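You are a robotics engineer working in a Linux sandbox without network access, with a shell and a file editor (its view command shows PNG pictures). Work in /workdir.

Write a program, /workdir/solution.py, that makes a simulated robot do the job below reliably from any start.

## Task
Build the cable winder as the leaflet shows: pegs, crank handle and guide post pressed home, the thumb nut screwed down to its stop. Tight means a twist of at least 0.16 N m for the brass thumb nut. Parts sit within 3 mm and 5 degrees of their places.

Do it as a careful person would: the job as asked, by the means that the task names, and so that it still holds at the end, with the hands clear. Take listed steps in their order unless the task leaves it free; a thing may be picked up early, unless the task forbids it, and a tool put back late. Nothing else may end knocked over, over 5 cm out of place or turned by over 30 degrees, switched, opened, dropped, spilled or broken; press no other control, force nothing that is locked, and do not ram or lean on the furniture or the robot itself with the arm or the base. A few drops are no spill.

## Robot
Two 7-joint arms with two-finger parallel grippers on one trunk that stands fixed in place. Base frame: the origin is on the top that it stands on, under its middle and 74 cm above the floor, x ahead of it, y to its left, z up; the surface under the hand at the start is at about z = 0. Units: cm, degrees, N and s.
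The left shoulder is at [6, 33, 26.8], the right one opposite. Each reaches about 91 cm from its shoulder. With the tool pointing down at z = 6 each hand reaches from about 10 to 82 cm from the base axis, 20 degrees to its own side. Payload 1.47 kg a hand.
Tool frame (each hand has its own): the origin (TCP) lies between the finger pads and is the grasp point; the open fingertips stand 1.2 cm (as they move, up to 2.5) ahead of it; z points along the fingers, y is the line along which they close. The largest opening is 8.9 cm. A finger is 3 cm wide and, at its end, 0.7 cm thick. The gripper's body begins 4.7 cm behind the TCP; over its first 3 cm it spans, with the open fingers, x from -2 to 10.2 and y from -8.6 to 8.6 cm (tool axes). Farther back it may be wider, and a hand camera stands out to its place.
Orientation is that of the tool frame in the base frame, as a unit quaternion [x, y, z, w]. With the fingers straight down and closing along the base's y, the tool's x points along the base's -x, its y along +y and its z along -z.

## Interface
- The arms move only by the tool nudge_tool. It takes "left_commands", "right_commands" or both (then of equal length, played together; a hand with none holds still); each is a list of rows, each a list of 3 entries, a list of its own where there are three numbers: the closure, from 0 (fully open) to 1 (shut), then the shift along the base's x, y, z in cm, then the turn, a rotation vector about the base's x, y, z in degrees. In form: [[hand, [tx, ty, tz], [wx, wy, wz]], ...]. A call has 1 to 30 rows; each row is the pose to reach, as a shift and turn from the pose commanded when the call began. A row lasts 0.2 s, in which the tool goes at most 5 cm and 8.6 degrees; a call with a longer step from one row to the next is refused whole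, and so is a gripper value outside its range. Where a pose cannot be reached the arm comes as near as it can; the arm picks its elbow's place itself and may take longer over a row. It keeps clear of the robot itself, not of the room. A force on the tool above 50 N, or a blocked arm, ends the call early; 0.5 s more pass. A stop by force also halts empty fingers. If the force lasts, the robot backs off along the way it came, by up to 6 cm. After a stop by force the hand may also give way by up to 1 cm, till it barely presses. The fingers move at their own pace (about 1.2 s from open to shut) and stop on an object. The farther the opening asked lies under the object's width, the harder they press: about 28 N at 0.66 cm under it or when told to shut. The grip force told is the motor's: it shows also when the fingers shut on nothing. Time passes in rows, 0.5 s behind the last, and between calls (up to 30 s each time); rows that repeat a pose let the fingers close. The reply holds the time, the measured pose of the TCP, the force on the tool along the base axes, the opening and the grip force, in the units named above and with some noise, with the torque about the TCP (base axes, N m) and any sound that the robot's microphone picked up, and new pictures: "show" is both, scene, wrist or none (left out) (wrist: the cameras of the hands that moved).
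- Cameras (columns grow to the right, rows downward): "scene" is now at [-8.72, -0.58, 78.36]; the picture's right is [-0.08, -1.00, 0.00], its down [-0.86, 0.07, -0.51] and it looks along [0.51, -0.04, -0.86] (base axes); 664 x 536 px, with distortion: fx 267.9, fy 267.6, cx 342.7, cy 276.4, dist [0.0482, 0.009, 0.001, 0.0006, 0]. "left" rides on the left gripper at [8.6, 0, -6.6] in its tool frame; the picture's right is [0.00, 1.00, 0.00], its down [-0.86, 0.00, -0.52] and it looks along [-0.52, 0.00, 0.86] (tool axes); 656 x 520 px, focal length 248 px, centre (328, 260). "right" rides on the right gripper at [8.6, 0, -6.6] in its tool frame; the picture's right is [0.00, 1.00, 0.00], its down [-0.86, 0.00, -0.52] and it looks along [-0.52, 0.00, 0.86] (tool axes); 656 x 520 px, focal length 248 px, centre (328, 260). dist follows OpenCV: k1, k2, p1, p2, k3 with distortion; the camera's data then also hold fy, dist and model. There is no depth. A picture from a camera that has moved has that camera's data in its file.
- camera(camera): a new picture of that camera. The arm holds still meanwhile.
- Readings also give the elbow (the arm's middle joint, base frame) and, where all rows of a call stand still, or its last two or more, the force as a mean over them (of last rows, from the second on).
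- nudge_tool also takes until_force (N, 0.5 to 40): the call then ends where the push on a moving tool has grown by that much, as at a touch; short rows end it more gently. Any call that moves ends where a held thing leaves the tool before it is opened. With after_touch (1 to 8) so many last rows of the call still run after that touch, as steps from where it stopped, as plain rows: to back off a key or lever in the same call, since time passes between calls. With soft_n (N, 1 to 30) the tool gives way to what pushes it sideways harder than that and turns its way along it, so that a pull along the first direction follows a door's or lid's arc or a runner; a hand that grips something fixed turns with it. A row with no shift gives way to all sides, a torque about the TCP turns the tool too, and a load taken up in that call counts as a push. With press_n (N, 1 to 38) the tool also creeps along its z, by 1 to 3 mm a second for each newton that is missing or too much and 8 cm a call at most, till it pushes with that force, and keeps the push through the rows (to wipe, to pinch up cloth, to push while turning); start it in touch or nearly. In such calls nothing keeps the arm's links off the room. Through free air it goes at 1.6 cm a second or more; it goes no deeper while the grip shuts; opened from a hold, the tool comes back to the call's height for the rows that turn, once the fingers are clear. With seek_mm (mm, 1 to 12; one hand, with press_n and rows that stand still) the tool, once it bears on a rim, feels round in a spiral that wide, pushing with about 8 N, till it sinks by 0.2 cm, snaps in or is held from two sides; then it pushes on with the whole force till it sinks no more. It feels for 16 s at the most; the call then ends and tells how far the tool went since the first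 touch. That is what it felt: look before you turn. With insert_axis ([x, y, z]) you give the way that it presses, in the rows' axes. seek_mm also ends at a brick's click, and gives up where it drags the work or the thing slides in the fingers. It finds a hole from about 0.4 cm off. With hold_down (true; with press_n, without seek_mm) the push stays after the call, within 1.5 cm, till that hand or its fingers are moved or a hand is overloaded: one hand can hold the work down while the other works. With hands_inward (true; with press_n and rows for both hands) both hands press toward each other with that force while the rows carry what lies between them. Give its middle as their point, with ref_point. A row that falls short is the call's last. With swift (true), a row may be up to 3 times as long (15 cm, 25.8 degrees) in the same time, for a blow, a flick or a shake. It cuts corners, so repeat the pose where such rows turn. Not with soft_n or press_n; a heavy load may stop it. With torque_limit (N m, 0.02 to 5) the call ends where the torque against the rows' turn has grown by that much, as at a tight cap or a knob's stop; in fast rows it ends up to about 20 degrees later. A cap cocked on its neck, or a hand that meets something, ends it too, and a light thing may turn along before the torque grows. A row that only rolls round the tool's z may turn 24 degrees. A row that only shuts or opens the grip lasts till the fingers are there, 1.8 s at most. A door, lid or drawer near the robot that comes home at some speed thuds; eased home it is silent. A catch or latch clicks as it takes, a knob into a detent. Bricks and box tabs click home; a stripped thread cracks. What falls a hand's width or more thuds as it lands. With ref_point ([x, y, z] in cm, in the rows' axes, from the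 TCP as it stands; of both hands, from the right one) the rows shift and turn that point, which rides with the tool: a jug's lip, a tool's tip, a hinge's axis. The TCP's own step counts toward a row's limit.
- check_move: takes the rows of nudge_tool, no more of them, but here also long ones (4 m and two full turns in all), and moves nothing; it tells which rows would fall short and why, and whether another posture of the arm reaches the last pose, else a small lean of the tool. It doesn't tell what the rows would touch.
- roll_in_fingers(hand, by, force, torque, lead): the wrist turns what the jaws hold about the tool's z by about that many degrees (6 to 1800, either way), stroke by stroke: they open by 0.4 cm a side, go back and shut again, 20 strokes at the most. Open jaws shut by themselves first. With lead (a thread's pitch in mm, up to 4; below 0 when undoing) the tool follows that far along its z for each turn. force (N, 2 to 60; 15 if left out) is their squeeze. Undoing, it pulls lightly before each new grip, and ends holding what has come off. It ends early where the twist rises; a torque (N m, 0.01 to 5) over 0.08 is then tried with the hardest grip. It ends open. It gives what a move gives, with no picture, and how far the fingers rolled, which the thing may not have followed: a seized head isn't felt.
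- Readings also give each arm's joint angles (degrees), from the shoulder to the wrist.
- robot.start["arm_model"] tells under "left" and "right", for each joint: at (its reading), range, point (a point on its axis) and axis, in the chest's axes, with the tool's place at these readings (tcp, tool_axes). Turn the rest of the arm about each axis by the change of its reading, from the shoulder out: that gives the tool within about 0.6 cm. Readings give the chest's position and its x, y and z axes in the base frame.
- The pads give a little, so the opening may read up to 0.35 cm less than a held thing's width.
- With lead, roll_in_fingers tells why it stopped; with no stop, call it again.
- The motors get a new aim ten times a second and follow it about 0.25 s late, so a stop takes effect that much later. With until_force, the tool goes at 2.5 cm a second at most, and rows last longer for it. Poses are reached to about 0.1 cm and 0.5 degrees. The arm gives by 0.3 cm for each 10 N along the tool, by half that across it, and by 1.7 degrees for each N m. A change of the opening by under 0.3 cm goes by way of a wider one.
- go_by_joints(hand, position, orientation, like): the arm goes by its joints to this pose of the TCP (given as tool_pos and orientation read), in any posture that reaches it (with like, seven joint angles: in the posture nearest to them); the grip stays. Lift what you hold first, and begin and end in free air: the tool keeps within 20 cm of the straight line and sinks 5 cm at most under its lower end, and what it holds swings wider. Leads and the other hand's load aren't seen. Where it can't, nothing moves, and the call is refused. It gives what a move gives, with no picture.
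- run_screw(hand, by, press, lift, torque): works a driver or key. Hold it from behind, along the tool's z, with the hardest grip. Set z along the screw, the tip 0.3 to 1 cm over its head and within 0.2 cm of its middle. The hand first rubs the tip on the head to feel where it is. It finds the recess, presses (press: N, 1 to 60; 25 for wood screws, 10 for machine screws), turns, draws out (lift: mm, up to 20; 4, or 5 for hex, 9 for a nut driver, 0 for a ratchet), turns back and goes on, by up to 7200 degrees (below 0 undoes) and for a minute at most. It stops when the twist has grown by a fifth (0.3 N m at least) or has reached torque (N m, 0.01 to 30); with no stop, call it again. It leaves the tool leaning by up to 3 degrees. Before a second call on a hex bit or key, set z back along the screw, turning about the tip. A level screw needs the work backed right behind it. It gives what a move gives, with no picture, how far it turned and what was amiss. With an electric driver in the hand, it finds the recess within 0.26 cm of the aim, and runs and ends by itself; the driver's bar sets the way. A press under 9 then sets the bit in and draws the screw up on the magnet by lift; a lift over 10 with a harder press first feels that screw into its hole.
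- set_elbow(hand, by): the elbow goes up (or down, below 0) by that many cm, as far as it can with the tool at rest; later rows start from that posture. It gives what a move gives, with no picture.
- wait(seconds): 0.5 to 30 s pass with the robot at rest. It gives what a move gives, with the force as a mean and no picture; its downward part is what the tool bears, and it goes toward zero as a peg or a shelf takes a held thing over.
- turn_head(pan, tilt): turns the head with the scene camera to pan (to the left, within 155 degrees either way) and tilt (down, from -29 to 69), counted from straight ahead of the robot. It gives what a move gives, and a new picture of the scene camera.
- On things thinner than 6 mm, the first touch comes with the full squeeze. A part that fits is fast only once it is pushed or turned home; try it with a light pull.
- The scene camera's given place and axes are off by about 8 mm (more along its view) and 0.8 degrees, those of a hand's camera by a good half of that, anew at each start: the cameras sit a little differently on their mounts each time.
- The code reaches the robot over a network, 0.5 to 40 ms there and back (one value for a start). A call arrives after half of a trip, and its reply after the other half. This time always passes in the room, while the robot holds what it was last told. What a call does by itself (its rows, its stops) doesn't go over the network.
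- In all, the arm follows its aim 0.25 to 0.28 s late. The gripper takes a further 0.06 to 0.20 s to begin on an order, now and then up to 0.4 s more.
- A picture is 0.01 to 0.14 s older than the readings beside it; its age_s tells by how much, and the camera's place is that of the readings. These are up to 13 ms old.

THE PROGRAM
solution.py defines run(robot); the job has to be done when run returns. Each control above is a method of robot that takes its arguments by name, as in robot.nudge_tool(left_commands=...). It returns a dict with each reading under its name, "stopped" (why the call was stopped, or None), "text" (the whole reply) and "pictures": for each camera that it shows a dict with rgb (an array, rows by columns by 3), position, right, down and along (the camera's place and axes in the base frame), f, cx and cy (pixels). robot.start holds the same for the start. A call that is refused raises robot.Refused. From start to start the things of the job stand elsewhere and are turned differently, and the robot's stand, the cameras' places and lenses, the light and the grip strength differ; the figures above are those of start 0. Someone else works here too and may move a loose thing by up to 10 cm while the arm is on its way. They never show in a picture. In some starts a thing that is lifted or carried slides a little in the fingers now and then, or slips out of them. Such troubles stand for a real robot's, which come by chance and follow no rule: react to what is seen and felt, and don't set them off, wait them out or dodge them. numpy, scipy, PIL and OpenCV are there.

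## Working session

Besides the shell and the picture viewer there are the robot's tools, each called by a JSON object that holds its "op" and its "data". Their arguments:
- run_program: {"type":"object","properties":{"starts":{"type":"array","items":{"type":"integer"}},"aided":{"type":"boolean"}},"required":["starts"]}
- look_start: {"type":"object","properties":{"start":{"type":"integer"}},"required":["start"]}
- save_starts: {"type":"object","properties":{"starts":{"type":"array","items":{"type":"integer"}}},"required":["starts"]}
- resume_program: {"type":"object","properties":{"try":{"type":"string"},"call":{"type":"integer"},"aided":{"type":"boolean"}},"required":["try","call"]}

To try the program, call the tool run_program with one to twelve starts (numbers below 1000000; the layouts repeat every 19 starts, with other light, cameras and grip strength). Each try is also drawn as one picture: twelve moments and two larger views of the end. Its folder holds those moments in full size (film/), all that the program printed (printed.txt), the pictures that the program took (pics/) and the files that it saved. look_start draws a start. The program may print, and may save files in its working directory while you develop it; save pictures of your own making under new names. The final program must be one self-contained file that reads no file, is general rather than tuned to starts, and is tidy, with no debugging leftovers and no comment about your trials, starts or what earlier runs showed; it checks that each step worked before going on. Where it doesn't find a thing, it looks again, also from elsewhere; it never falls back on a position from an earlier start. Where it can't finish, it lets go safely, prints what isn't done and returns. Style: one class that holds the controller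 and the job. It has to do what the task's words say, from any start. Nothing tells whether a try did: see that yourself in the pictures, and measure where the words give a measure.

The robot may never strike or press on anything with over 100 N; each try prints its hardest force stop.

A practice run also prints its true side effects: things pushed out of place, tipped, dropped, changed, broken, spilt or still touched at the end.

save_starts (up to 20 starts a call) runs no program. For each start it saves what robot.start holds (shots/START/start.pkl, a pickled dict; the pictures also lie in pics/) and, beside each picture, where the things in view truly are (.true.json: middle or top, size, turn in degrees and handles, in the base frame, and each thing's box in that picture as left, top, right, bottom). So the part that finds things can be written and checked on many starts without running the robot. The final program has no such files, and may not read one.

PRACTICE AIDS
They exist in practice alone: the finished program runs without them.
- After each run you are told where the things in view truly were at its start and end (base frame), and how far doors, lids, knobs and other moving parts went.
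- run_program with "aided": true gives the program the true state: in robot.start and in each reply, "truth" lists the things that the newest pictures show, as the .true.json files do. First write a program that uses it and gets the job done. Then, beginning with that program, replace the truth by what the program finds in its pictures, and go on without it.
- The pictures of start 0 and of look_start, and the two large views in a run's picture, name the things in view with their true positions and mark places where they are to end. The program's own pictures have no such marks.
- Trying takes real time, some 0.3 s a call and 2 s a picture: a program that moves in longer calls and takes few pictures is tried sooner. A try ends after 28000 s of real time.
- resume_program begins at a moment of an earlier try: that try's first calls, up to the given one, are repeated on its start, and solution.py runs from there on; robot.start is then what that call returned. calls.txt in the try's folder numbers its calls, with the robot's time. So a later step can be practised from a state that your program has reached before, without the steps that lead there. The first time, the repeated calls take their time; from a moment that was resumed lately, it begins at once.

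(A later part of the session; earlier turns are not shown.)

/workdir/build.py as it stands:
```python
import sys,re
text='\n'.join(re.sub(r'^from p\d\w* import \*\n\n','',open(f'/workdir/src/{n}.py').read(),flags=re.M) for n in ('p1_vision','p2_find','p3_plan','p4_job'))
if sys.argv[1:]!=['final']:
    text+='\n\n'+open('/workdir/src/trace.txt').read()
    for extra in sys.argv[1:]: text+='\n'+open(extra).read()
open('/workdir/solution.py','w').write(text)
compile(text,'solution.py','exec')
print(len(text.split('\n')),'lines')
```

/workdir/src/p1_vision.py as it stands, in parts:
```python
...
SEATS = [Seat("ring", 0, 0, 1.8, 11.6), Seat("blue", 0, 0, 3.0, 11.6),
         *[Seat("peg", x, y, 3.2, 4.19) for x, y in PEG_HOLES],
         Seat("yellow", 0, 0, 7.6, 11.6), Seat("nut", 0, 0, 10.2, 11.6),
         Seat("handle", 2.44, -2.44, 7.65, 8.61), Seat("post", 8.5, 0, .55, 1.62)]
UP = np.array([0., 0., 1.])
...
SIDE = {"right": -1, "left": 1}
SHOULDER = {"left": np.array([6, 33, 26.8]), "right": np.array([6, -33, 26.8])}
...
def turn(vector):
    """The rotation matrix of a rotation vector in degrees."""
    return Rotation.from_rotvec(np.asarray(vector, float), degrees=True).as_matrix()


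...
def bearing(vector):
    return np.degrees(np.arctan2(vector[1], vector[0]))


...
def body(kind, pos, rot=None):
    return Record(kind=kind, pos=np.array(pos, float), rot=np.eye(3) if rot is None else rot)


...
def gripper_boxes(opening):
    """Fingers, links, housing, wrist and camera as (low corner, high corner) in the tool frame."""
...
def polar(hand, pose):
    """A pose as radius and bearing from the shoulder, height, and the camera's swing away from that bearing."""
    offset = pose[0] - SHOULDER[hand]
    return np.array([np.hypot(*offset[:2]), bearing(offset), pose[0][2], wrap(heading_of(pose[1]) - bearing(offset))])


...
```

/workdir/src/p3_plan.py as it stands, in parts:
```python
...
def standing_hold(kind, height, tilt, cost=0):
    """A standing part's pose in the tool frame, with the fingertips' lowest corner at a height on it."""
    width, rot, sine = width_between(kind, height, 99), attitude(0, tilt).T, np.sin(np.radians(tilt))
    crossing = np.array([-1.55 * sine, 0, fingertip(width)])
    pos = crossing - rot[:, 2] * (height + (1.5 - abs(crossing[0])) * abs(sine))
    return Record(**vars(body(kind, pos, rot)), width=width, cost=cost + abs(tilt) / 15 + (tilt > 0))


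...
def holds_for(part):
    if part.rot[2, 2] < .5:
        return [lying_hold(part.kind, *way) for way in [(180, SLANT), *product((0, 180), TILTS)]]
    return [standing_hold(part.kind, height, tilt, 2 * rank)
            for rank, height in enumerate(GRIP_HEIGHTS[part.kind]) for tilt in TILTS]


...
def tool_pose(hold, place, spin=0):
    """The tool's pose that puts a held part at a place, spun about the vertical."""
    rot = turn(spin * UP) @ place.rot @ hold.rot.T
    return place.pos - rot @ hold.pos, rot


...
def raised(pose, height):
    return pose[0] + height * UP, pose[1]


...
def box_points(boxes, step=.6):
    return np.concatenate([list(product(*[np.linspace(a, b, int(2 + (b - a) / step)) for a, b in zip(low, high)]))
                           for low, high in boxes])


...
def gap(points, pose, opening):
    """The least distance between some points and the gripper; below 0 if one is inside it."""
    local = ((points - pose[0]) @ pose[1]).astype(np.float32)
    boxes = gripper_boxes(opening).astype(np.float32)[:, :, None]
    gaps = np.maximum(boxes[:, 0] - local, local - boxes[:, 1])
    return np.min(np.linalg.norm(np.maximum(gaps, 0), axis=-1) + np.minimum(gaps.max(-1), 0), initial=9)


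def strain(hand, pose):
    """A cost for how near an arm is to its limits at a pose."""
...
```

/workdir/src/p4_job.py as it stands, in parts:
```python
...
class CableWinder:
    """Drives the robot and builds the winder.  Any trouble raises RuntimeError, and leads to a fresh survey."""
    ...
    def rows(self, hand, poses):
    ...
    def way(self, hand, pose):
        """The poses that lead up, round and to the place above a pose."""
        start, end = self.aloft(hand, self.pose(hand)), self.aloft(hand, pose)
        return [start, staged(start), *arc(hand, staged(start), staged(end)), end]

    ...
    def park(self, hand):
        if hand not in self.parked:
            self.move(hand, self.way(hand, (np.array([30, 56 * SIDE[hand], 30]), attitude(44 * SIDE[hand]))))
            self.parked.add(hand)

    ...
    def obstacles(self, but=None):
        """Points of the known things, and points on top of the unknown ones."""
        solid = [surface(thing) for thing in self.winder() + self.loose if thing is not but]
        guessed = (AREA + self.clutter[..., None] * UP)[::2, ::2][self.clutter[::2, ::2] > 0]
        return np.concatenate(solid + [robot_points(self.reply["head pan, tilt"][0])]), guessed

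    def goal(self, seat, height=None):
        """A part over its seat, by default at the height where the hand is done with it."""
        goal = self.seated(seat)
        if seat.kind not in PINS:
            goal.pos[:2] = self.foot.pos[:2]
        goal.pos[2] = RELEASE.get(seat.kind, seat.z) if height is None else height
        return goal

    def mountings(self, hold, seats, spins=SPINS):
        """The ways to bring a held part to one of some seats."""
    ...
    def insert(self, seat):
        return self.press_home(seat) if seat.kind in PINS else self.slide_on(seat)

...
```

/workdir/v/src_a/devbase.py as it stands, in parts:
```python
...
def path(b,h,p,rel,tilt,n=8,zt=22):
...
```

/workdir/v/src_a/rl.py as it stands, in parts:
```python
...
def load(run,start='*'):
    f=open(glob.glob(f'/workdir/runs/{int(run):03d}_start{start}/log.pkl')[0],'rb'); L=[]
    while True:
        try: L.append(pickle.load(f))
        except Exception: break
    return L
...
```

View /workdir/v/a.png

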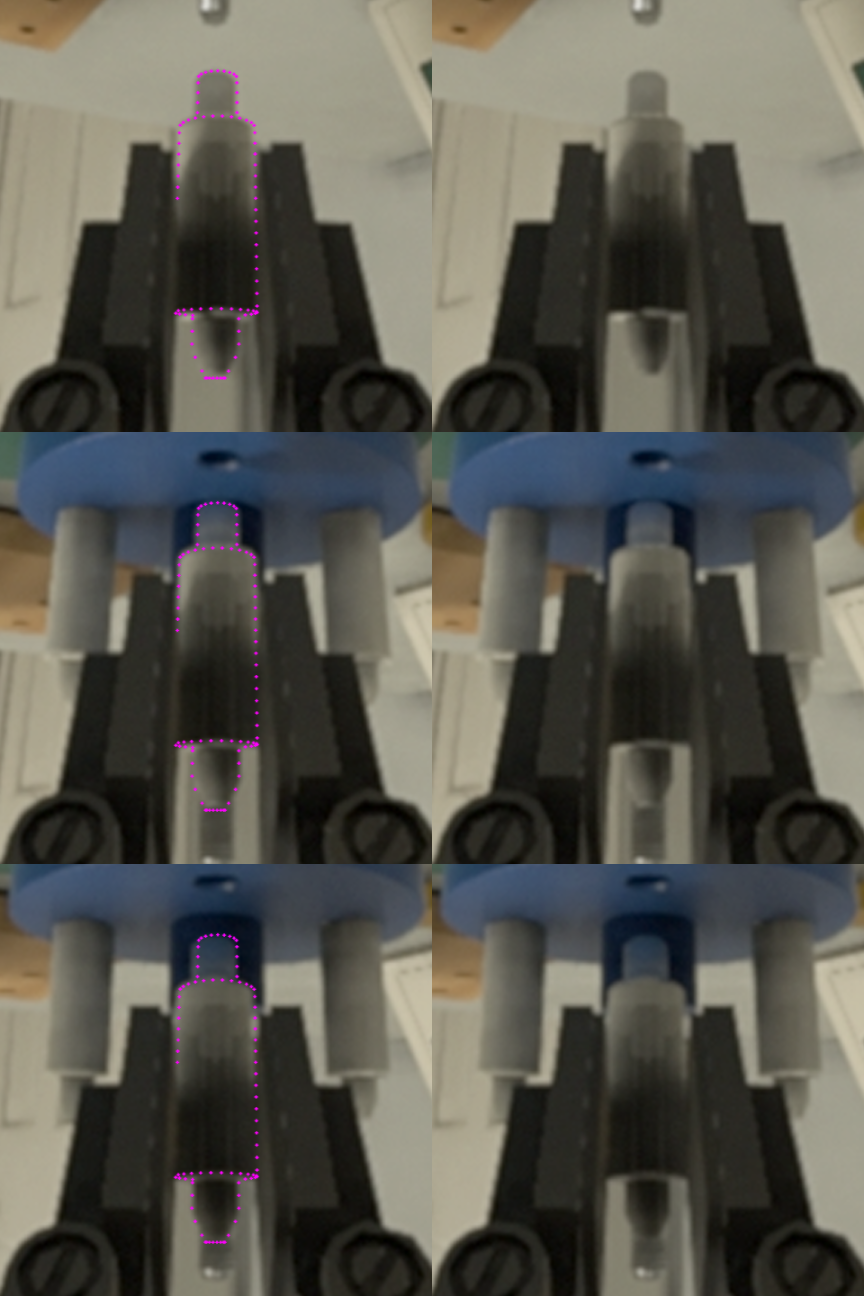

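```bash
cd /workdir && awk '/The handle is mounted/{f=1} f' runs/019_start5/printed.txt | cut -c1-210 | head -150
```

```text
The handle is mounted.
  * complete [ 23.49 -36.12] 179.6 spool -179.5 ['0.72/64']
   326 check right right hand would fall short: row 7, 8 (row 7: the arm would meet the robot's body; short by 0.5 cm and 0.0 deg
   328 check right right hand would fall short: row 4, 5 (row 4: the arm would meet the robot's body; short by 0.7 cm and 0.0 deg
PICK right post at [ 18.38 -44.84   0.  ] tilt -18 swing -45 cost 0.0
   330 t724 nudge r 20 [24.94, -39.43, 17.62] F [0.2, -0.9, -0.2] w 3.53 0.1 e46  
   331 t729 nudge r 20 [18.34, -44.92, 17.31] F [-0.4, 0.8, -0.1] w 3.53 0.1 e50  
   332 t729 nudge r 1 [18.36, -44.9, 17.3] F [0.5, -0.6, -0.5] w 3.53 0.1 e50 show=wrist  
  * track_part [ 18.33 -44.63   0.  ] ['0.72/105']
   333 t732 nudge r 5 [18.25, -44.89, 11.04] F [-0.2, -0.5, -0.1] w 3.53 0.0 e52 until_force=6  
   334 t733 nudge r 1 [18.24, -44.89, 11.06] F [-0.2, 0.2, 0.2] w 3.53 0.1 e52 show=wrist  
  * track_part [ 18.31 -44.61   0.  ] ['0.67/117']
   335 t734 nudge r 1 [18.24, -45.08, 10.44] F [1.0, -0.6, -1.1] w 3.53 0.1 e52 until_force=6  
   336 t736 nudge r 2 [18.35, -45.08, 7.92] F [0.6, 0.6, 0.1] w 3.53 0.0 e54 until_force=6  
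   337 t736 nudge r 1 [18.27, -44.97, 7.15] F [0.0, -0.2, 0.4] w 3.53 0.2 e54 until_force=6  
   338 t738 nudge r 3 [18.27, -44.97, 7.14] F [-0.1, -0.4, -0.5] w 1.76 25.0 e54  
   339 t739 nudge r 1 [18.27, -44.97, 7.14] F [0.1, -0.5, 0.8] w 1.76 24.2 e54 show=wrist  
  * track_hold post [1.87 0.03 6.9 ] [-0.31  0.01 -0.95] first 0.76 best 0.76 TRUE [ 0.95 -0.02  3.42] tilt 1/1 err [-0.19  0.08  0.11] ['0.76/103']
   340 t741 nudge r 10 [18.29, -44.94, 21.71] F [0.2, -0.1, 0.4] w 1.76 24.3 e50  
SET_DOWN 
   342 t746 nudge r 18 [32.5, -12.61, 21.27] F [0.5, -0.4, -0.5] w 1.76 24.8 e51  
   343 t747 nudge r 1 [32.51, -12.65, 21.26] F [0.6, 0.2, 0.8] w 1.76 24.4 e51 show=wrist  
  * track_hold post [1.93 0.05 6.91] [-0.32  0.01 -0.95] first 0.74 best 0.74 TRUE [ 0.97 -0.06  3.43] tilt 0/1 err [-0.19  0.13  0.13] ['0.74/104']
   344 t752 nudge r 9 [31.87, -12.27, 9.29] F [0.3, 0.3, -0.4] w 1.76 24.2 e54 until_force=6  
   345 t753 nudge r 1 [32.18, -12.17, 7.75] F [0.3, -0.5, -0.7] w 1.76 25.2 e55 until_force=6  
   346 t755 nudge r 12 [32.22, -12.27, 7.15] F [0.6, -1.0, 0.4] w 1.76 24.6 e55 until_force=2 stopped in row 9 (right hand): the force on the tool changed by as muc 
   347 t757 nudge r 3 [32.22, -12.27, 7.14] F [0.5, 0.8, 0.2] w 3.53 0.0 e55  
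   348 t759 nudge r 7 [32.23, -12.19, 17.5] F [0.4, 0.1, 0.0] w 3.53 0.0 e51  
   350 check right right hand would fall short: row 5, 6 (row 5: the arm would meet the robot's body; short by 1.0 cm and 0.0 deg
   352 check right right hand would fall short: row 7, 8 (row 7: the arm would meet the robot's body; short by 1.1 cm and 0.0 deg
   353 t765 nudge r 16 [30.01, -56.08, 30.05] F [0.3, -0.8, -0.4] w 3.53 0.2 e55  
   355 check left_ left hand would fall short: row 7, 8 (row 7: the arm would meet the other arm; short by 3.0 cm and 0.0 degrees
PICK right post at [ 32. -12.   0.] tilt 0 swing -24 cost 0.0
   357 t769 nudge r 16 [31.94, -11.93, 17.47] F [0.3, 0.3, 0.1] w 3.53 0.1 e53  
   358 t769 nudge r 1 [31.95, -11.98, 17.47] F [-0.2, -0.7, -1.2] w 3.53 0.1 e53 show=wrist  
  * track_part [ 32.1 -12.1  -0. ] ['0.98/97']
   359 t772 nudge r 5 [31.93, -12.15, 11.14] F [-0.4, 0.4, -0.2] w 3.53 0.1 e55 until_force=6  
   360 t773 nudge r 1 [31.94, -12.16, 11.16] F [-0.6, -0.4, -0.9] w 3.53 0.0 e55 show=wrist  
  * track_part [ 32.07 -12.13  -0.  ] ['0.94/105']
   361 t774 nudge r 1 [32.04, -12.0, 10.35] F [-0.4, 0.5, 0.7] w 3.53 0.1 e55 until_force=6  
   362 t776 nudge r 2 [32.21, -12.12, 7.49] F [-0.2, 0.2, -0.6] w 3.53 0.1 e56 until_force=6  
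   363 t776 nudge r 1 [32.15, -12.16, 6.84] F [0.3, -1.3, 0.4] w 3.53 0.0 e56 until_force=6  
   364 t778 nudge r 3 [32.15, -12.15, 6.85] F [0.5, -0.4, 0.2] w 1.81 23.9 e56  
   365 t779 nudge r 1 [32.15, -12.15, 6.85] F [-0.3, 0.7, 0.5] w 1.81 24.8 e56 show=wrist  
  * track_hold post [-0.1  -0.01  6.85] [ 0.    0.01 -1.  ] first 0.84 best 0.84 TRUE [ 0.06 -0.05  3.25] tilt 1/0 err [-0.16  0.08  0.05] ['0.84/113']
   366 t782 nudge r 10 [32.17, -12.22, 21.1] F [0.6, 0.3, -0.2] w 1.77 24.1 e53  
SET_DOWN 
   368 t784 nudge r 6 [31.98, -11.77, 21.23] F [-0.3, 0.0, -0.2] w 1.77 24.0 e52  
   369 t784 nudge r 1 [31.98, -11.78, 21.22] F [0.0, 0.4, -0.6] w 1.77 23.5 e52 show=wrist  
  * track_hold post [-0.12 -0.02  6.87] [ 0.    0.01 -1.  ] first 0.85 best 0.85 TRUE [ 0.01 -0.01  3.32] tilt 0/0 err [-0.11  0.04 -0.  ] ['0.85/109']
   370 t790 nudge r 9 [31.98, -11.96, 8.83] F [-0.2, 0.3, -1.0] w 1.77 24.0 e55 until_force=6  
   371 t791 nudge r 1 [32.09, -11.87, 7.6] F [-0.5, -0.9, 0.0] w 1.77 23.8 e55 until_force=6  
   372 t793 nudge r 13 [32.12, -11.99, 6.84] F [-0.2, -0.4, 1.4] w 1.77 24.0 e55 until_force=2 stopped in row 9 (right hand): the force on the tool changed by as muc 
   373 t795 nudge r 3 [32.11, -11.99, 6.83] F [0.0, -0.5, 0.4] w 3.61 0.1 e55  
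   374 t797 nudge r 8 [32.21, -11.92, 17.49] F [-0.5, 0.6, 1.2] w 3.61 0.1 e53  
   376 check right right hand would fall short: row 5, 6 (row 5: the arm would meet the robot's body; short by 0.8 cm and 0.0 deg
   378 check right right hand would fall short: row 6, 7 (row 6: the arm would meet the robot's body; short by 1.1 cm and 0.0 deg
   379 t803 nudge r 16 [29.75, -56.18, 29.97] F [0.6, -0.4, -0.3] w 3.61 0.0 e55  
   381 check left_ left hand would fall short: row 7, 8 (row 7: the arm would meet the other arm; short by 3.1 cm and 0.0 degrees
PICK right post at [ 32. -12.   0.] tilt 0 swing -39 cost 0.0
   383 t807 nudge r 16 [32.03, -11.76, 17.5] F [0.3, 0.2, 1.0] w 3.61 0.1 e52  
   384 t808 nudge r 1 [32.08, -11.78, 17.48] F [-0.5, -0.1, 0.5] w 3.61 0.0 e52 show=wrist  
  * track_part [ 32.14 -12.1   -0.  ] ['0.99/96']
   385 t811 nudge r 5 [32.09, -12.17, 10.97] F [0.2, 0.1, -0.3] w 3.61 0.0 e54 until_force=6  
   386 t812 nudge r 1 [32.1, -12.15, 11.0] F [-0.4, 0.6, 0.2] w 3.61 0.1 e54 show=wrist  
  * track_part [ 32.11 -12.08  -0.  ] ['0.93/107']
   387 t813 nudge r 1 [32.11, -12.09, 10.43] F [0.0, 0.6, -0.7] w 3.61 0.1 e54 until_force=6  
   388 t814 nudge r 2 [32.03, -12.03, 7.71] F [1.0, 0.1, -0.3] w 3.61 0.0 e55 until_force=6  
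   389 t815 nudge r 1 [32.12, -12.15, 6.8] F [-0.2, 0.0, 0.3] w 3.61 0.0 e55 until_force=6  
   390 t817 nudge r 3 [32.12, -12.15, 6.79] F [0.1, 0.0, -0.3] w 1.74 23.5 e55  
   391 t817 nudge r 1 [32.12, -12.15, 6.79] F [-0.6, -0.1, -0.6] w 1.74 24.1 e55 show=wrist  
  * track_hold post [-0.09  0.02  6.79] [ 0.01  0.01 -1.  ] first 0.83 best 0.83 TRUE [ 0.06 -0.04  3.19] tilt 1/1 err [-0.12  0.08  0.05] ['0.83/106']
   392 t820 nudge r 10 [32.22, -11.98, 21.09] F [0.6, -0.5, -0.1] w 1.74 23.7 e52  
SET_DOWN 
   394 t822 nudge r 4 [32.07, -12.05, 21.04] F [-0.2, 0.3, -1.0] w 1.74 23.4 e52  
   395 t822 nudge r 1 [32.07, -12.05, 21.05] F [0.2, 0.1, 0.7] w 1.74 23.9 e52 show=wrist  
  * track_hold post [-0.1   0.    6.81] [ 0.01  0.01 -1.  ] first 0.86 best 0.86 TRUE [0.11 0.01 3.25] tilt 0/0 err [-0.18  0.03  0.01] ['0.86/105']
   396 t828 nudge r 9 [31.91, -12.0, 8.77] F [-1.0, 0.8, -0.8] w 1.74 23.8 e54 until_force=6  
   397 t829 nudge r 1 [32.09, -11.94, 7.69] F [-0.6, 0.0, -0.2] w 1.74 23.8 e55 until_force=6  
   398 t832 nudge r 14 [32.18, -12.09, 6.78] F [-0.4, -0.1, 0.4] w 1.74 23.4 e55 until_force=2 stopped in row 11 (right hand): the force on the tool changed by as mu 
   399 t833 nudge r 3 [32.18, -12.09, 6.77] F [-0.4, -0.4, -0.5] w 3.6 0.1 e55  
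   400 t835 nudge r 8 [32.14, -12.14, 17.6] F [0.6, 0.9, -0.4] w 3.6 0.0 e53  
   402 check right right hand would fall short: row 5, 6 (row 5: the arm would meet the robot's body; short by 0.9 cm and 0.0 deg
   404 check right right hand would fall short: row 6, 7 (row 6: the arm would meet the robot's body; short by 1.1 cm and 0.0 deg
   405 t842 nudge r 16 [29.94, -55.91, 29.72] F [1.4, 0.2, 0.1] w 3.6 0.0 e55  
   407 check left_ left hand would fall short: row 7, 8 (row 7: the arm would meet the other arm; short by 3.0 cm and 0.0 degrees
PICK right post at [ 32. -12.   0.] tilt 0 swing -39 cost 0.0
   409 t845 nudge r 16 [31.67, -12.02, 17.62] F [0.7, -0.4, 0.2] w 3.6 0.1 e53  
   410 t846 nudge r 1 [31.69, -12.07, 17.63] F [0.0, 0.0, 0.0] w 3.6 0.1 e53 show=wrist  
  * track_part [ 32.2 -12.1  -0. ] ['0.98/97']
   411 t849 nudge r 5 [32.58, -12.0, 11.17] F [0.6, -0.6, -0.9] w 3.6 0.1 e54 until_force=6  
   412 t850 nudge r 1 [32.57, -12.0, 11.18] F [-0.3, -0.8, -0.4] w 3.6 0.1 e55 show=wrist  
  * track_part [ 32.18 -12.13  -0.  ] ['0.93/107']
   413 t851 nudge r 1 [32.22, -12.11, 10.34] F [1.8, 0.3, 0.1] w 3.6 0.2 e54 until_force=6  
   414 t852 nudge r 2 [32.16, -12.18, 7.49] F [0.1, -0.4, -0.6] w 3.6 0.1 e55 until_force=6  
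   415 t853 nudge r 1 [32.1, -12.18, 6.78] F [-1.2, 0.7, -0.7] w 3.6 0.1 e55 until_force=6  
   416 t855 nudge r 3 [32.15, -12.15, 6.83] F [-0.3, -0.7, 0.4] w 1.76 24.4 e55  
   417 t856 nudge r 1 [32.15, -12.15, 6.83] F [0.2, 1.4, -0.2] w 1.76 23.8 e55 show=wrist  
  * track_hold post [-0.03  0.01  6.83] [ 0.01  0.01 -1.  ] first 0.86 best 0.86 TRUE [ 0.14 -0.04  3.23] tilt 1/1 err [-0.14  0.08  0.05] ['0.86/106']
   418 t858 nudge r 10 [32.12, -11.94, 16.68] F [0.3, 1.1, 0.5] w 0.85 0.0 e53 stopped in row 9 (right hand): the held thing left the tool; the comma 
Trouble: the right hand was stopped in row 9 (right hand): the held thing left the tool; the commanded pose is now the measured one.
RECOVER 
   419 t859 nudge r 3 [32.04, -12.1, 20.98] F [-0.2, 0.6, -1.2] w 0.85 0.1 e52  
Trouble: the post isn't in the fingers.
RECOVER 
   420 t860 nudge r 3 [32.06, -12.1, 20.96] F [-0.3, 0.2, 0.0] w 0.85 0.0 e52  
   421 t861 nudge r 1 [32.06, -12.1, 20.96] F [-0.1, -0.8, 0.2] w 0.85 0.0 e52  
SURVEY 
   423 t865 nudge r 18 [23.99, -46.22, 23.22] F [-0.1, 0.3, -0.6] w 0.69 0.0 e51  
   424 t866 nudge r 1 [24.0, -46.2, 23.21] F [-0.1, 0.6, 0.1] w 0.69 0.0 e51 show=wrist  
   426 t869 nudge r 11 [37.87, -36.01, 22.74] F [-0.2, 0.6, 0.1] w 0.69 0.2 e54  
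   427 t870 nudge r 1 [37.87, -36.02, 22.75] F [-0.5, 0.4, -0.5] w 0.69 0.0 e54 show=wrist  
   429 t874 nudge r 19 [40.27, -54.15, 23.1] F [0.1, 0.4, 0.2] w 0.69 0.0 e55  
   430 t875 nudge r 1 [40.26, -54.14, 23.09] F [-0.6, -0.5, -0.4] w 0.69 0.0 e55 show=wrist  
   432 t879 nudge r 20 [27.88, -62.29, 22.94] F [0.1, 1.6, -0.4] w 0.69 0.0 e56  
   433 t880 nudge r 1 [27.99, -61.97, 23.04] F [0.1, 0.1, 0.2] w 0.69 0.1 e56  
   434 t881 nudge r 1 [27.94, -61.98, 23.05] F [0.2, 0.1, 0.3] w 0.69 0.1 e56 show=wrist  
   435 t885 nudge r 20 [29.76, -56.53, 29.41] F [-0.1, -0.1, 0.4] w 0.69 0.0 e55  
   436 t886 nudge r 3 [30.13, -56.01, 29.87] F [0.0, -0.9, 0.7] w 0.69 0.0 e55  
   438 t891 nudge l 20 [35.95, 28.39, 26.78] F [-0.7, 0.1, 0.1] w 0.5 0.1 e40  
   439 t895 nudge l 20 [26.57, -7.07, 23.24] F [0.4, -0.1, -0.4] w 0.5 0.0 e41  
   440 t897 nudge l 3 [24.11, -9.71, 23.31] F [0.3, 0.9, 0.8] w 0.5 0.1 e43  
   441 t898 nudge l 1 [24.1, -9.7, 23.31] F [0.6, -0.3, 0.5] w 0.5 0.1 e43 show=wrist  
   443 t902 nudge l 19 [37.79, -10.32, 22.85] F [0.6, 0.4, 0.1] w 0.5 0.0 e51  
   444 t902 nudge l 1 [37.79, -10.31, 22.88] F [-0.1, 0.2, -0.3] w 0.5 0.0 e51 show=wrist  
   446 t906 nudge l 15 [39.9, -9.75, 22.98] F [0.4, -0.4, 0.0] w 0.5 0.0 e55  
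   447 t907 nudge l 1 [39.9, -9.75, 22.98] F [0.1, 1.0, 1.0] w 0.5 0.1 e55 show=wrist  
   449 t911 nudge l 17 [28.06, -10.04, 23.02] F [0.2, -0.5, 0.4] w 0.5 0.0 e53  
   450 t912 nudge l 1 [28.08, -10.05, 23.03] F [0.7, -0.3, -0.5] w 0.5 0.0 e53 show=wrist  
  * is_seated ('post', False, array([-0.  , -0.01,  0.42, -0.  ])) ['0.15/412']
  * take_stock missing []; block[ 31.51 -54.42  -0.  ] post[ 33.54 -11.88   0.89] ['0.33/397']
   451 t925 nudge l 20 [31.33, 52.84, 29.48] F [-0.5, 0.1, -0.4] w 0.5 0.1 e31  
   452 t926 nudge l 2 [29.97, 56.09, 29.84] F [0.6, -0.8, 0.3] w 0.5 0.1 e31  
   454 check right right hand would fall short: row 6 (row 6: the arm would meet the robot's body; short by 2.0 cm and 0.0 degree
PICK left post at [ 33.54 -11.88   0.89] tilt 55 swing 65 cost 0.0
   456 t931 nudge l 20 [30.36, -5.06, 18.79] F [0.3, -0.2, 0.1] w 3.6 0.0 e56  
   457 t932 nudge l 3 [25.94, -11.87, 17.42] F [0.1, 0.1, 0.2] w 3.6 0.1 e54  
   458 t933 nudge l 1 [25.97, -11.84, 17.42] F [0.1, 0.4, 0.2] w 3.6 0.0 e54 show=wrist  
  * track_part [ 33.54 -11.87   0.89] ['0.46/133']
   459 t939 nudge l 8 [26.25, -11.79, 5.62] F [0.4, -0.7, 0.8] w 3.6 0.1 e49 until_force=6  
   460 t939 nudge l 1 [26.24, -11.8, 5.63] F [1.1, 0.5, -0.1] w 3.6 0.0 e49 show=wrist  
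  * track_part [ 33.63 -11.86   0.89] ['0.44/136']
   461 t940 nudge l 1 [26.27, -11.79, 5.16] F [0.0, 0.0, -0.8] w 3.6 0.1 e48 until_force=6  
   462 t941 nudge l 2 [26.39, -11.86, 3.56] F [1.0, 0.4, -0.1] w 3.6 0.0 e47 until_force=6  
   463 t942 nudge l 1 [26.29, -11.8, 2.86] F [0.8, 0.8, 0.4] w 3.6 0.0 e47 until_force=6  
   464 t944 nudge l 3 [26.29, -11.8, 2.85] F [-0.7, 0.0, -0.1] w 1.76 19.5 e47  
   465 t945 nudge l 1 [26.29, -11.8, 2.85] F [-0.5, -0.6, 0.7] w 1.76 19.6 e47 show=wrist  
  * track_hold post [2.36 0.14 7.29] [-0.56 -0.03 -0.83] first 0.65 best 0.82 TRUE [0.5 0.1 4.3] tilt 87/89 err [-0.12 -0.06  0.04] ['0.75/109']
   466 t947 nudge l 10 [26.45, -11.99, 15.59] F [0.0, -0.5, 0.0] w 0.96 0.1 e54 stopped in row 10 (left hand): the held thing left the tool; the comma 
Trouble: the left hand was stopped in row 10 (left hand): the held thing left the tool; the commanded pose is now the measured one.
```

View /workdir/runs/019_start5/film.png

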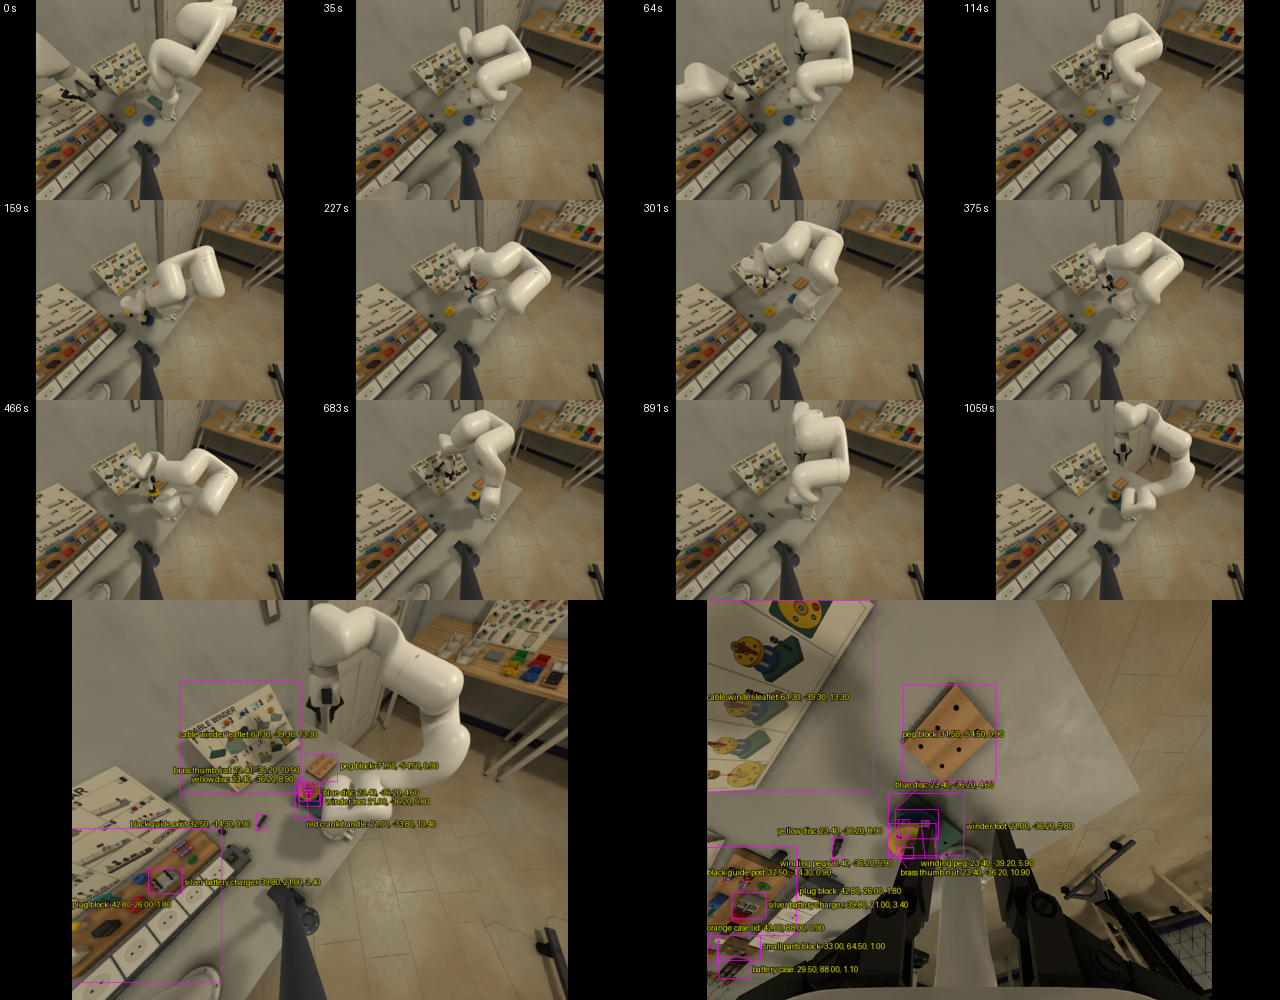

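```bash
cd /workdir && cat > src/e20.txt <<'E'
def _run(robot):
    import re
    j=CableWinder(robot); raw=robot._r
    j.park('left'); j.park('right')
    j.foot=j.spool=body('foot',[23.45,-36.15,0],turn(179.6*UP)); j.done=SEATS[:-1]
    solid,_=j.obstacles(); goal=j.goal(SEATS[-1]); solid=solid[np.linalg.norm((solid-goal.pos)[:,:2],axis=1)<30]
    for hand in SIDE:
      for height in (4.3,5.6):
        for tilt in (-62,-55,-45,-35,-25,-18,0,18,35,45,55,65):
            hold=standing_hold('post',height,tilt)
            for spin in range(0,360,15):
                pose=tool_pose(hold,goal,spin); g=gap(solid,pose,hold.width+1); st=strain(hand,pose)
                low=(pose[0]+box_points(gripper_boxes(2.8),3)@pose[1].T)[:,2].min()
                if g<0 or st==np.inf or low<.5: continue
                j.hand,j.hold=hand,hold
                w=j.way(hand,pose)
                t=raw.check_move(**j.rows(hand,w+[raised(pose,7),raised(pose,2.5),pose]))['text']
                m=re.search(r'short: row ([\d, ]+).*?: the arm (.*?); short by (\S+)',t)
                print(hand,height,'tilt',tilt,'spin',spin,'gap %.1f strain %.1f low %.1f swing %.0f'%(g,st,low,polar(hand,pose)[3]),'OK' if 'every row' in t else (([int(a)-len(w) for a in m[1].replace(' ','').split(',') if a],m[2][-12:],m[3]) if m else t[:150]))
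E
python3 build.py src/e20.txt
```

```text
1465 lines
```

{"op": "run_program", "data": {"starts": [5]}}

```text
start 5: the program ran to its end; ended at 23 s after 31 calls; force stops 0; side effects: none; picture: runs/020_start5/film.png
truly, at the start (base frame, cm): winder foot middle [20.9, -36.2, 5.8], turned 180.0 degrees; orange bearing ring middle [36.5, -41.6, 0.6], turned -46.0 degrees; blue disc middle [14.5, -17.8, 1.6], turned -147.0 degrees; yellow disc middle [33.0, -13.9, 1.3], turned -179.0 degrees; winding peg middle [35.0, -21.7, 2.7], turned 160.0 degrees; winding peg middle [39.1, -36.2, 2.7], turned -45.0 degrees; winding peg middle [9.7, -59.8, 2.7], turned -35.0 degrees; winding peg middle [35.7, -29.9, 2.7], turned 9.0 degrees; brass thumb nut middle [45.7, -45.7, 0.7], turned 129.0 degrees; red crank handle middle [48.2, -33.3, 2.7], turned 176.0 degrees; black guide post middle [18.4, -44.8, 3.6], turned -148.0 degrees; black fuse cap middle [41.5, -1.5, 1.3], turned 90.0 degrees; ceramic fuse middle [42.8, 5.5, 2.0], turned 90.0 degrees; purple cell middle [43.9, 11.5, 3.5], turned -90.0 degrees; green blanking plug middle [39.8, 12.0, 2.4], turned 90.0 degrees; purple cell middle [47.7, 11.5, 3.5], turned 90.0 degrees
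truly, at the end (base frame, cm): winder foot middle [20.9, -36.2, 5.8], turned 180.0 degrees; orange bearing ring middle [36.5, -41.6, 0.6], turned -46.0 degrees; blue disc middle [14.5, -17.8, 1.6], turned -147.0 degrees; yellow disc middle [33.0, -13.9, 1.3], turned -179.0 degrees; winding peg middle [35.0, -21.7, 2.7], turned 160.0 degrees; winding peg middle [39.1, -36.2, 2.7], turned -45.0 degrees; winding peg middle [9.7, -59.8, 2.7], turned -35.0 degrees; winding peg middle [35.7, -29.9, 2.7], turned 9.0 degrees; brass thumb nut middle [45.7, -45.7, 0.7], turned 129.0 degrees; red crank handle middle [48.2, -33.3, 2.7], turned 176.0 degrees; black guide post middle [18.4, -44.8, 3.6], turned -148.0 degrees; peg block middle [31.5, -54.5, 0.9], turned -90.0 degrees; small parts block middle [33.0, 64.5, 1.0], turned -90.0 degrees; cable winder leaflet middle [61.3, -39.3, 13.3], turned -93.0 degrees; battery case middle [29.5, 88.0, 1.1], turned -90.0 degrees; plug block middle [42.8, 26.0, 1.8], turned -90.0 degrees
p 0.4 strain 0.0 low 6.2 swing 114 ([0, 1, 2, 3], "robot's body", '2.6')
right 5.6 tilt 45 spin 285 gap 0.1 strain 0.4 low 6.2 swing 129 ([0, 1, 2, 3], "robot's body", '1.7')
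right 5.6 tilt 55 spin 270 gap 0.6 strain 0.0 low 6.2 swing 116 ([0, 1, 2, 3], "robot's body", '2.0')
right 5.6 tilt 65 spin 255 gap 0.0 strain 0.0 low 6.2 swing 104 ([0, 1, 2, 3], "robot's body", '3.6')
right 5.6 tilt 65 spin 270 gap 0.6 strain 0.0 low 6.2 swing 118 ([0, 1, 2, 3], "robot's body", '1.9')
left 5.6 tilt -18 spin 180 gap 0.4 strain 8.4 low 6.2 swing 82 ([-1, 0, 1, 2, 3], 'is stretched', '6.9')
left 5.6 tilt -18 spin 195 gap 0.3 strain 6.3 low 6.2 swing 97 ([-1, 0, 1, 2, 3], 'is stretched', '3.4')
left 5.6 tilt -18 spin 210 gap 0.1 strain 4.6 low 6.2 swing 112 ([0, 1, 2, 3], 'he other arm', '5.7')
cpu 8
```

```bash
cd /workdir && cat runs/020_start5/printed.txt | cut -c1-150
```

```text
   1 t5 nudge l 20 [38.62, 30.95, 31.4] F [0.9, 0.5, -0.5] w 8.83 0.0 e55  
   2 t9 nudge l 19 [30.12, 56.22, 30.12] F [0.6, 0.0, -0.3] w 8.83 0.1 e55  
   3 t13 nudge r 20 [28.67, -62.15, 30.55] F [-0.3, 0.4, -0.1] w 8.87 0.1 e56  
   4 t16 nudge r 9 [30.12, -55.96, 30.04] F [0.0, -0.2, 0.3] w 8.87 0.0 e55  
right 4.3 tilt -62 spin 90 gap 0.2 strain 0.0 low 1.1 swing -63 ([0, 1, 2, 3], "robot's body", '1.8')
right 4.3 tilt -55 spin 90 gap 0.1 strain 0.0 low 2.6 swing -64 ([0, 1, 2, 3], "robot's body", '1.9')
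right 4.3 tilt -45 spin 90 gap 0.1 strain 0.0 low 4.7 swing -66 ([0, 1, 2, 3], "robot's body", '2.3')
right 4.3 tilt -35 spin 90 gap 0.0 strain 3.2 low 4.9 swing -67 ([0, 1, 2, 3], "robot's body", '2.4')
right 4.3 tilt 35 spin 270 gap 0.0 strain 3.2 low 4.9 swing 113 ([0, 1, 2, 3], "robot's body", '2.3')
right 4.3 tilt 45 spin 270 gap 0.1 strain 0.0 low 4.9 swing 114 ([0, 1, 2, 3], "robot's body", '2.3')
right 4.3 tilt 55 spin 270 gap 0.1 strain 0.0 low 4.9 swing 116 ([0, 1, 2, 3], "robot's body", '2.0')
right 4.3 tilt 65 spin 270 gap 0.2 strain 0.0 low 4.9 swing 118 ([0, 1, 2, 3], "robot's body", '1.7')
right 5.6 tilt -62 spin 90 gap 0.6 strain 0.0 low 2.4 swing -63 ([0, 1, 2, 3], "robot's body", '2.6')
right 5.6 tilt -55 spin 90 gap 0.6 strain 0.0 low 3.9 swing -64 ([0, 1, 2, 3], "robot's body", '2.9')
right 5.6 tilt -45 spin 90 gap 0.4 strain 0.0 low 6.0 swing -66 ([0, 1, 2, 3], "robot's body", '2.9')
right 5.6 tilt -45 spin 105 gap 0.1 strain 0.0 low 6.0 swing -51 ([0, 1, 2, 3], "robot's body", '0.6')
right 5.6 tilt -35 spin 90 gap 0.0 strain 2.1 low 6.2 swing -67 ([0, 1, 2, 3], "robot's body", '2.9')
right 5.6 tilt -35 spin 105 gap 0.1 strain 0.1 low 6.2 swing -53 ([0, 1, 2, 3], "robot's body", '1.1')
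right 5.6 tilt -25 spin 105 gap 0.1 strain 6.9 low 6.2 swing -54 ([0, 1, 2, 3], "robot's body", '1.5')
right 5.6 tilt -18 spin 165 gap 0.7 strain 7.9 low 6.2 swing 4 OK
right 5.6 tilt -18 spin 180 gap 0.4 strain 8.8 low 6.2 swing 18 ([3], "robot's body", '2.0')
right 5.6 tilt 35 spin 270 gap 0.0 strain 2.1 low 6.2 swing 113 ([0, 1, 2, 3], "robot's body", '3.8')
right 5.6 tilt 35 spin 285 gap 0.1 strain 0.4 low 6.2 swing 127 ([0, 1, 2, 3], "robot's body", '1.7')
right 5.6 tilt 45 spin 270 gap 0.4 strain 0.0 low 6.2 swing 114 ([0, 1, 2, 3], "robot's body", '2.6')
right 5.6 tilt 45 spin 285 gap 0.1 strain 0.4 low 6.2 swing 129 ([0, 1, 2, 3], "robot's body", '1.7')
right 5.6 tilt 55 spin 270 gap 0.6 strain 0.0 low 6.2 swing 116 ([0, 1, 2, 3], "robot's body", '2.0')
right 5.6 tilt 65 spin 255 gap 0.0 strain 0.0 low 6.2 swing 104 ([0, 1, 2, 3], "robot's body", '3.6')
right 5.6 tilt 65 spin 270 gap 0.6 strain 0.0 low 6.2 swing 118 ([0, 1, 2, 3], "robot's body", '1.9')
left 5.6 tilt -18 spin 180 gap 0.4 strain 8.4 low 6.2 swing 82 ([-1, 0, 1, 2, 3], 'is stretched', '6.9')
left 5.6 tilt -18 spin 195 gap 0.3 strain 6.3 low 6.2 swing 97 ([-1, 0, 1, 2, 3], 'is stretched', '3.4')
left 5.6 tilt -18 spin 210 gap 0.1 strain 4.6 low 6.2 swing 112 ([0, 1, 2, 3], 'he other arm', '5.7')
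cpu 8
                                                                                                                                                      
```

```bash
cd /workdir && cat t17.py; cat > t22.py <<'E'
import sys,pickle; sys.path.insert(0,'src')
from p4_job import *
np.set_printoptions(precision=1,suppress=True)
for s in range(19):
    K=pickle.load(open(f'v/kit{s}.pkl','rb'))
    if s==0: print(type(K), K.keys() if isinstance(K,dict) else len(K))
E
python3 t22.py; ls shots | tr '\n' ' '
```

```text
import sys,time,pickle; sys.path.insert(0,'/workdir/src')
from p4_job import *
class R:
    Refused=KeyError; start={}
class J(CableWinder):
    def can_reach(s,h,p): return True
def tilt(h): return np.degrees(np.arctan2(h.rot[0,2],-h.rot[2,2]))
for s in map(int,sys.argv[1:]):
    j=J(R); j.foot,j.loose,j.clutter,pt=pickle.load(open(f'v/kit{s}.pkl','rb')); j.spool=j.foot; j.reply={'head pan, tilt':pt}
    print('== start',s,'foot',j.foot.pos.round(1),round(bearing(j.foot.rot[:,0])))
    while len(j.done)<10:
        seats=j.next_seats(); t0=time.time()
        try: pick=j.choose_pick(seats)
        except RuntimeError as e:
            print('   FAIL',e); j.loose.remove([p for p in j.loose if p.kind==seats[0].kind][0]) if 0 else None
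            j.done.append(seats[0]); continue
        part=pick.place; j.loose=[p for p in j.loose if p is not part]; j.parked={other_hand(pick.hand)}
        line='%-6s at %5.1f %5.1f %-5s tilt %3.0f swing %4.0f cost %4.1f hc %.1f'%(part.kind,*part.pos[:2],pick.hand,tilt(pick.hold),polar(pick.hand,pick.pose)[3],pick.cost,pick.hold.cost)
        ways=[w for w in j.mountings(pick.hold,seats) if w.hand==pick.hand] if part.rot[2,2]>.5 else []
        ways=sorted(ways,key=lambda w:w.cost+turning_cost(pick,w))
        if ways and ways[0].cost+turning_cost(pick,ways[0])<np.inf:
            w=ways[0]; line+=' -> swing %4.0f cost %4.1f spin %d'%(polar(w.hand,w.pose)[3],w.cost,w.spin-pick.spin); j.done.append(w.seat)
        else:
            allw=[(w.cost+h.cost,w,h) for h in holds_for(body(part.kind,[0,0,0])) for w in j.mountings(h,seats)]
            if allw:
                c,w,h=min(allw,key=lambda a:a[0]); line+=' -> RELAY%s; best mount %s tilt %.0f cost %.1f'%(' (lying)' if part.rot[2,2]<.5 else '',w.hand,tilt(h),c); j.done.append(w.seat)
            else: line+=' -> NO MOUNT'; j.done.append(seats[0])
        print('  ',line,'%.1fs'%(time.time()-t0))
<class 'tuple'> 4
0 1 10 11 12 13 14 15 16 17 18 2 3 4 5 6 7 8 9 
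```

```bash
cd /workdir && cat > t22.py <<'E'
import sys,pickle; sys.path.insert(0,'src')
from p4_job import *
np.set_printoptions(precision=1,suppress=True)
class R:
    Refused=KeyError; start={}
def tilt(h): return np.degrees(np.arctan2(h.rot[0,2],-h.rot[2,2]))
def show(j,tag):
    j.spool=j.foot; j.done=SEATS[:-1]; hole=j.goal(SEATS[-1]).pos
    allw=sorted([(w.cost+h.cost,w.hand,round(tilt(h)),w.spin) for h in holds_for(body('post',[0,0,0])) for w in j.mountings(h,SEATS[-1:])])
    print(tag,j.foot.pos[:2],round(bearing(j.foot.rot[:,0])),'hole',hole[:2],'r %.1f'%min(np.linalg.norm((hole-p)[:2]) for p in SHOULDER.values()),'ways',len(allw),[('%.1f'%a[0],*a[1:]) for a in allw[:3]])
for s in range(19):
    j=CableWinder(R); j.foot,j.loose,j.clutter,pt=pickle.load(open(f'v/kit{s}.pkl','rb')); j.reply={'head pan, tilt':pt}
    j.loose=[t for t in j.loose if t.kind=='block']
    show(j,s)
    if s==5:
        for d in (1,1,1,1): j.foot.pos[0]+=d; show(j,'   +')
E
python3 t22.py
```

```text
0 [33.5 -2.1] -105 hole [ 31.3 -10.3] r 34.0 ways 207 [('0.0', 'left', 0, 0), ('0.0', 'left', 0, 15), ('0.0', 'right', 0, 165)]
1 [22.8  0.6] -98 hole [21.6 -7.9] r 29.6 ways 187 [('0.0', 'left', 0, 0), ('0.0', 'left', 0, 15), ('0.0', 'right', 0, 165)]
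2 [12.9 -5.2] 93 hole [12.5  3.3] r 30.4 ways 134 [('1.2', 'right', -18, 330), ('1.2', 'right', -18, 345), ('1.2', 'right', -18, 315)]
3 [25.8  1.3] 176 hole [17.3  1.9] r 33.1 ways 183 [('0.0', 'left', 0, 15), ('0.0', 'left', 0, 165), ('0.0', 'right', 0, 0)]
4 [25.5  3.4] -100 hole [24.  -4.9] r 33.4 ways 191 [('0.0', 'left', 0, 0), ('0.0', 'left', 0, 15), ('0.0', 'right', 0, 165)]
5 [ 23.4 -36.2] 180 hole [ 14.9 -36.2] r 9.4 ways 7 [('11.3', 'right', -35, 105), ('12.6', 'right', 35, 285), ('15.0', 'left', -18, 210)]
   + [ 24.4 -36.2] 180 hole [ 15.9 -36.2] r 10.4 ways 10 [('10.9', 'right', -35, 90), ('11.2', 'right', -35, 105), ('11.9', 'right', 35, 270)]
   + [ 25.4 -36.2] 180 hole [ 16.9 -36.2] r 11.3 ways 18 [('6.4', 'right', -35, 90), ('7.4', 'right', 35, 270), ('9.0', 'left', 18, 45)]
   + [ 26.4 -36.2] 180 hole [ 17.9 -36.2] r 12.3 ways 41 [('5.9', 'right', -35, 90), ('6.9', 'right', 35, 270), ('7.3', 'left', 0, 165)]
   + [ 27.4 -36.2] 180 hole [ 18.9 -36.2] r 13.3 ways 43 [('5.6', 'right', -35, 90), ('6.6', 'right', 35, 270), ('7.5', 'left', 0, 165)]
6 [27.1  0.3] 130 hole [21.7  6.9] r 30.5 ways 202 [('0.0', 'left', 0, 165), ('0.0', 'right', 0, 0), ('0.0', 'right', 0, 15)]
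7 [29.8  4.6] -89 hole [29.9 -3.9] r 37.6 ways 211 [('0.0', 'left', 0, 0), ('0.0', 'left', 0, 15), ('0.0', 'right', 0, 165)]
8 [24.   4.2] -84 hole [25.  -4.2] r 34.5 ways 201 [('0.0', 'left', 0, 0), ('0.0', 'left', 0, 15), ('0.0', 'right', 0, 165)]
9 [13.2  5.1] -98 hole [12.  -3.3] r 30.3 ways 151 [('0.6', 'left', 0, 30), ('1.2', 'left', -18, 30), ('1.2', 'left', -18, 45)]
10 [18.9  0.4] -146 hole [11.9 -4.4] r 29.2 ways 122 [('0.0', 'left', 0, 165), ('0.0', 'right', 0, 165), ('0.0', 'left', 0, 345)]
11 [16.5 -0.4] 13 hole [24.8  1.4] r 36.7 ways 219 [('0.0', 'left', 0, 0), ('0.0', 'left', 0, 15), ('0.0', 'right', 0, 0)]
12 [27.7 -0.7] -74 hole [30.  -8.9] r 34.0 ways 216 [('0.0', 'left', 0, 0), ('0.0', 'left', 0, 15), ('0.0', 'right', 0, 15)]
13 [24.8  0.6] -86 hole [25.5 -7.9] r 31.8 ways 198 [('0.0', 'left', 0, 0), ('0.0', 'left', 0, 15), ('0.0', 'right', 0, 165)]
14 [28.6 -2.6] -87 hole [ 29.  -11.1] r 31.8 ways 198 [('0.0', 'left', 0, 0), ('0.0', 'left', 0, 15), ('0.0', 'right', 0, 165)]
15 [26.3  4.5] -89 hole [26.4 -4. ] r 35.5 ways 204 [('0.0', 'left', 0, 0), ('0.0', 'left', 0, 15), ('0.0', 'right', 0, 165)]
16 [19.   2.3] 152 hole [11.6  6.3] r 27.2 ways 127 [('0.0', 'right', 0, 15), ('0.1', 'right', 0, 30), ('0.2', 'left', 0, 30)]
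17 [32.5 -0. ] -162 hole [24.4 -2.6] r 35.5 ways 214 [('0.0', 'left', 0, 0), ('0.0', 'left', 0, 15), ('0.0', 'left', 0, 165)]
18 [28.2 -4.3] -2 hole [36.7 -4.6] r 41.8 ways 212 [('0.0', 'left', 0, 0), ('0.0', 'left', 0, 15), ('0.0', 'right', 0, 0)]
```

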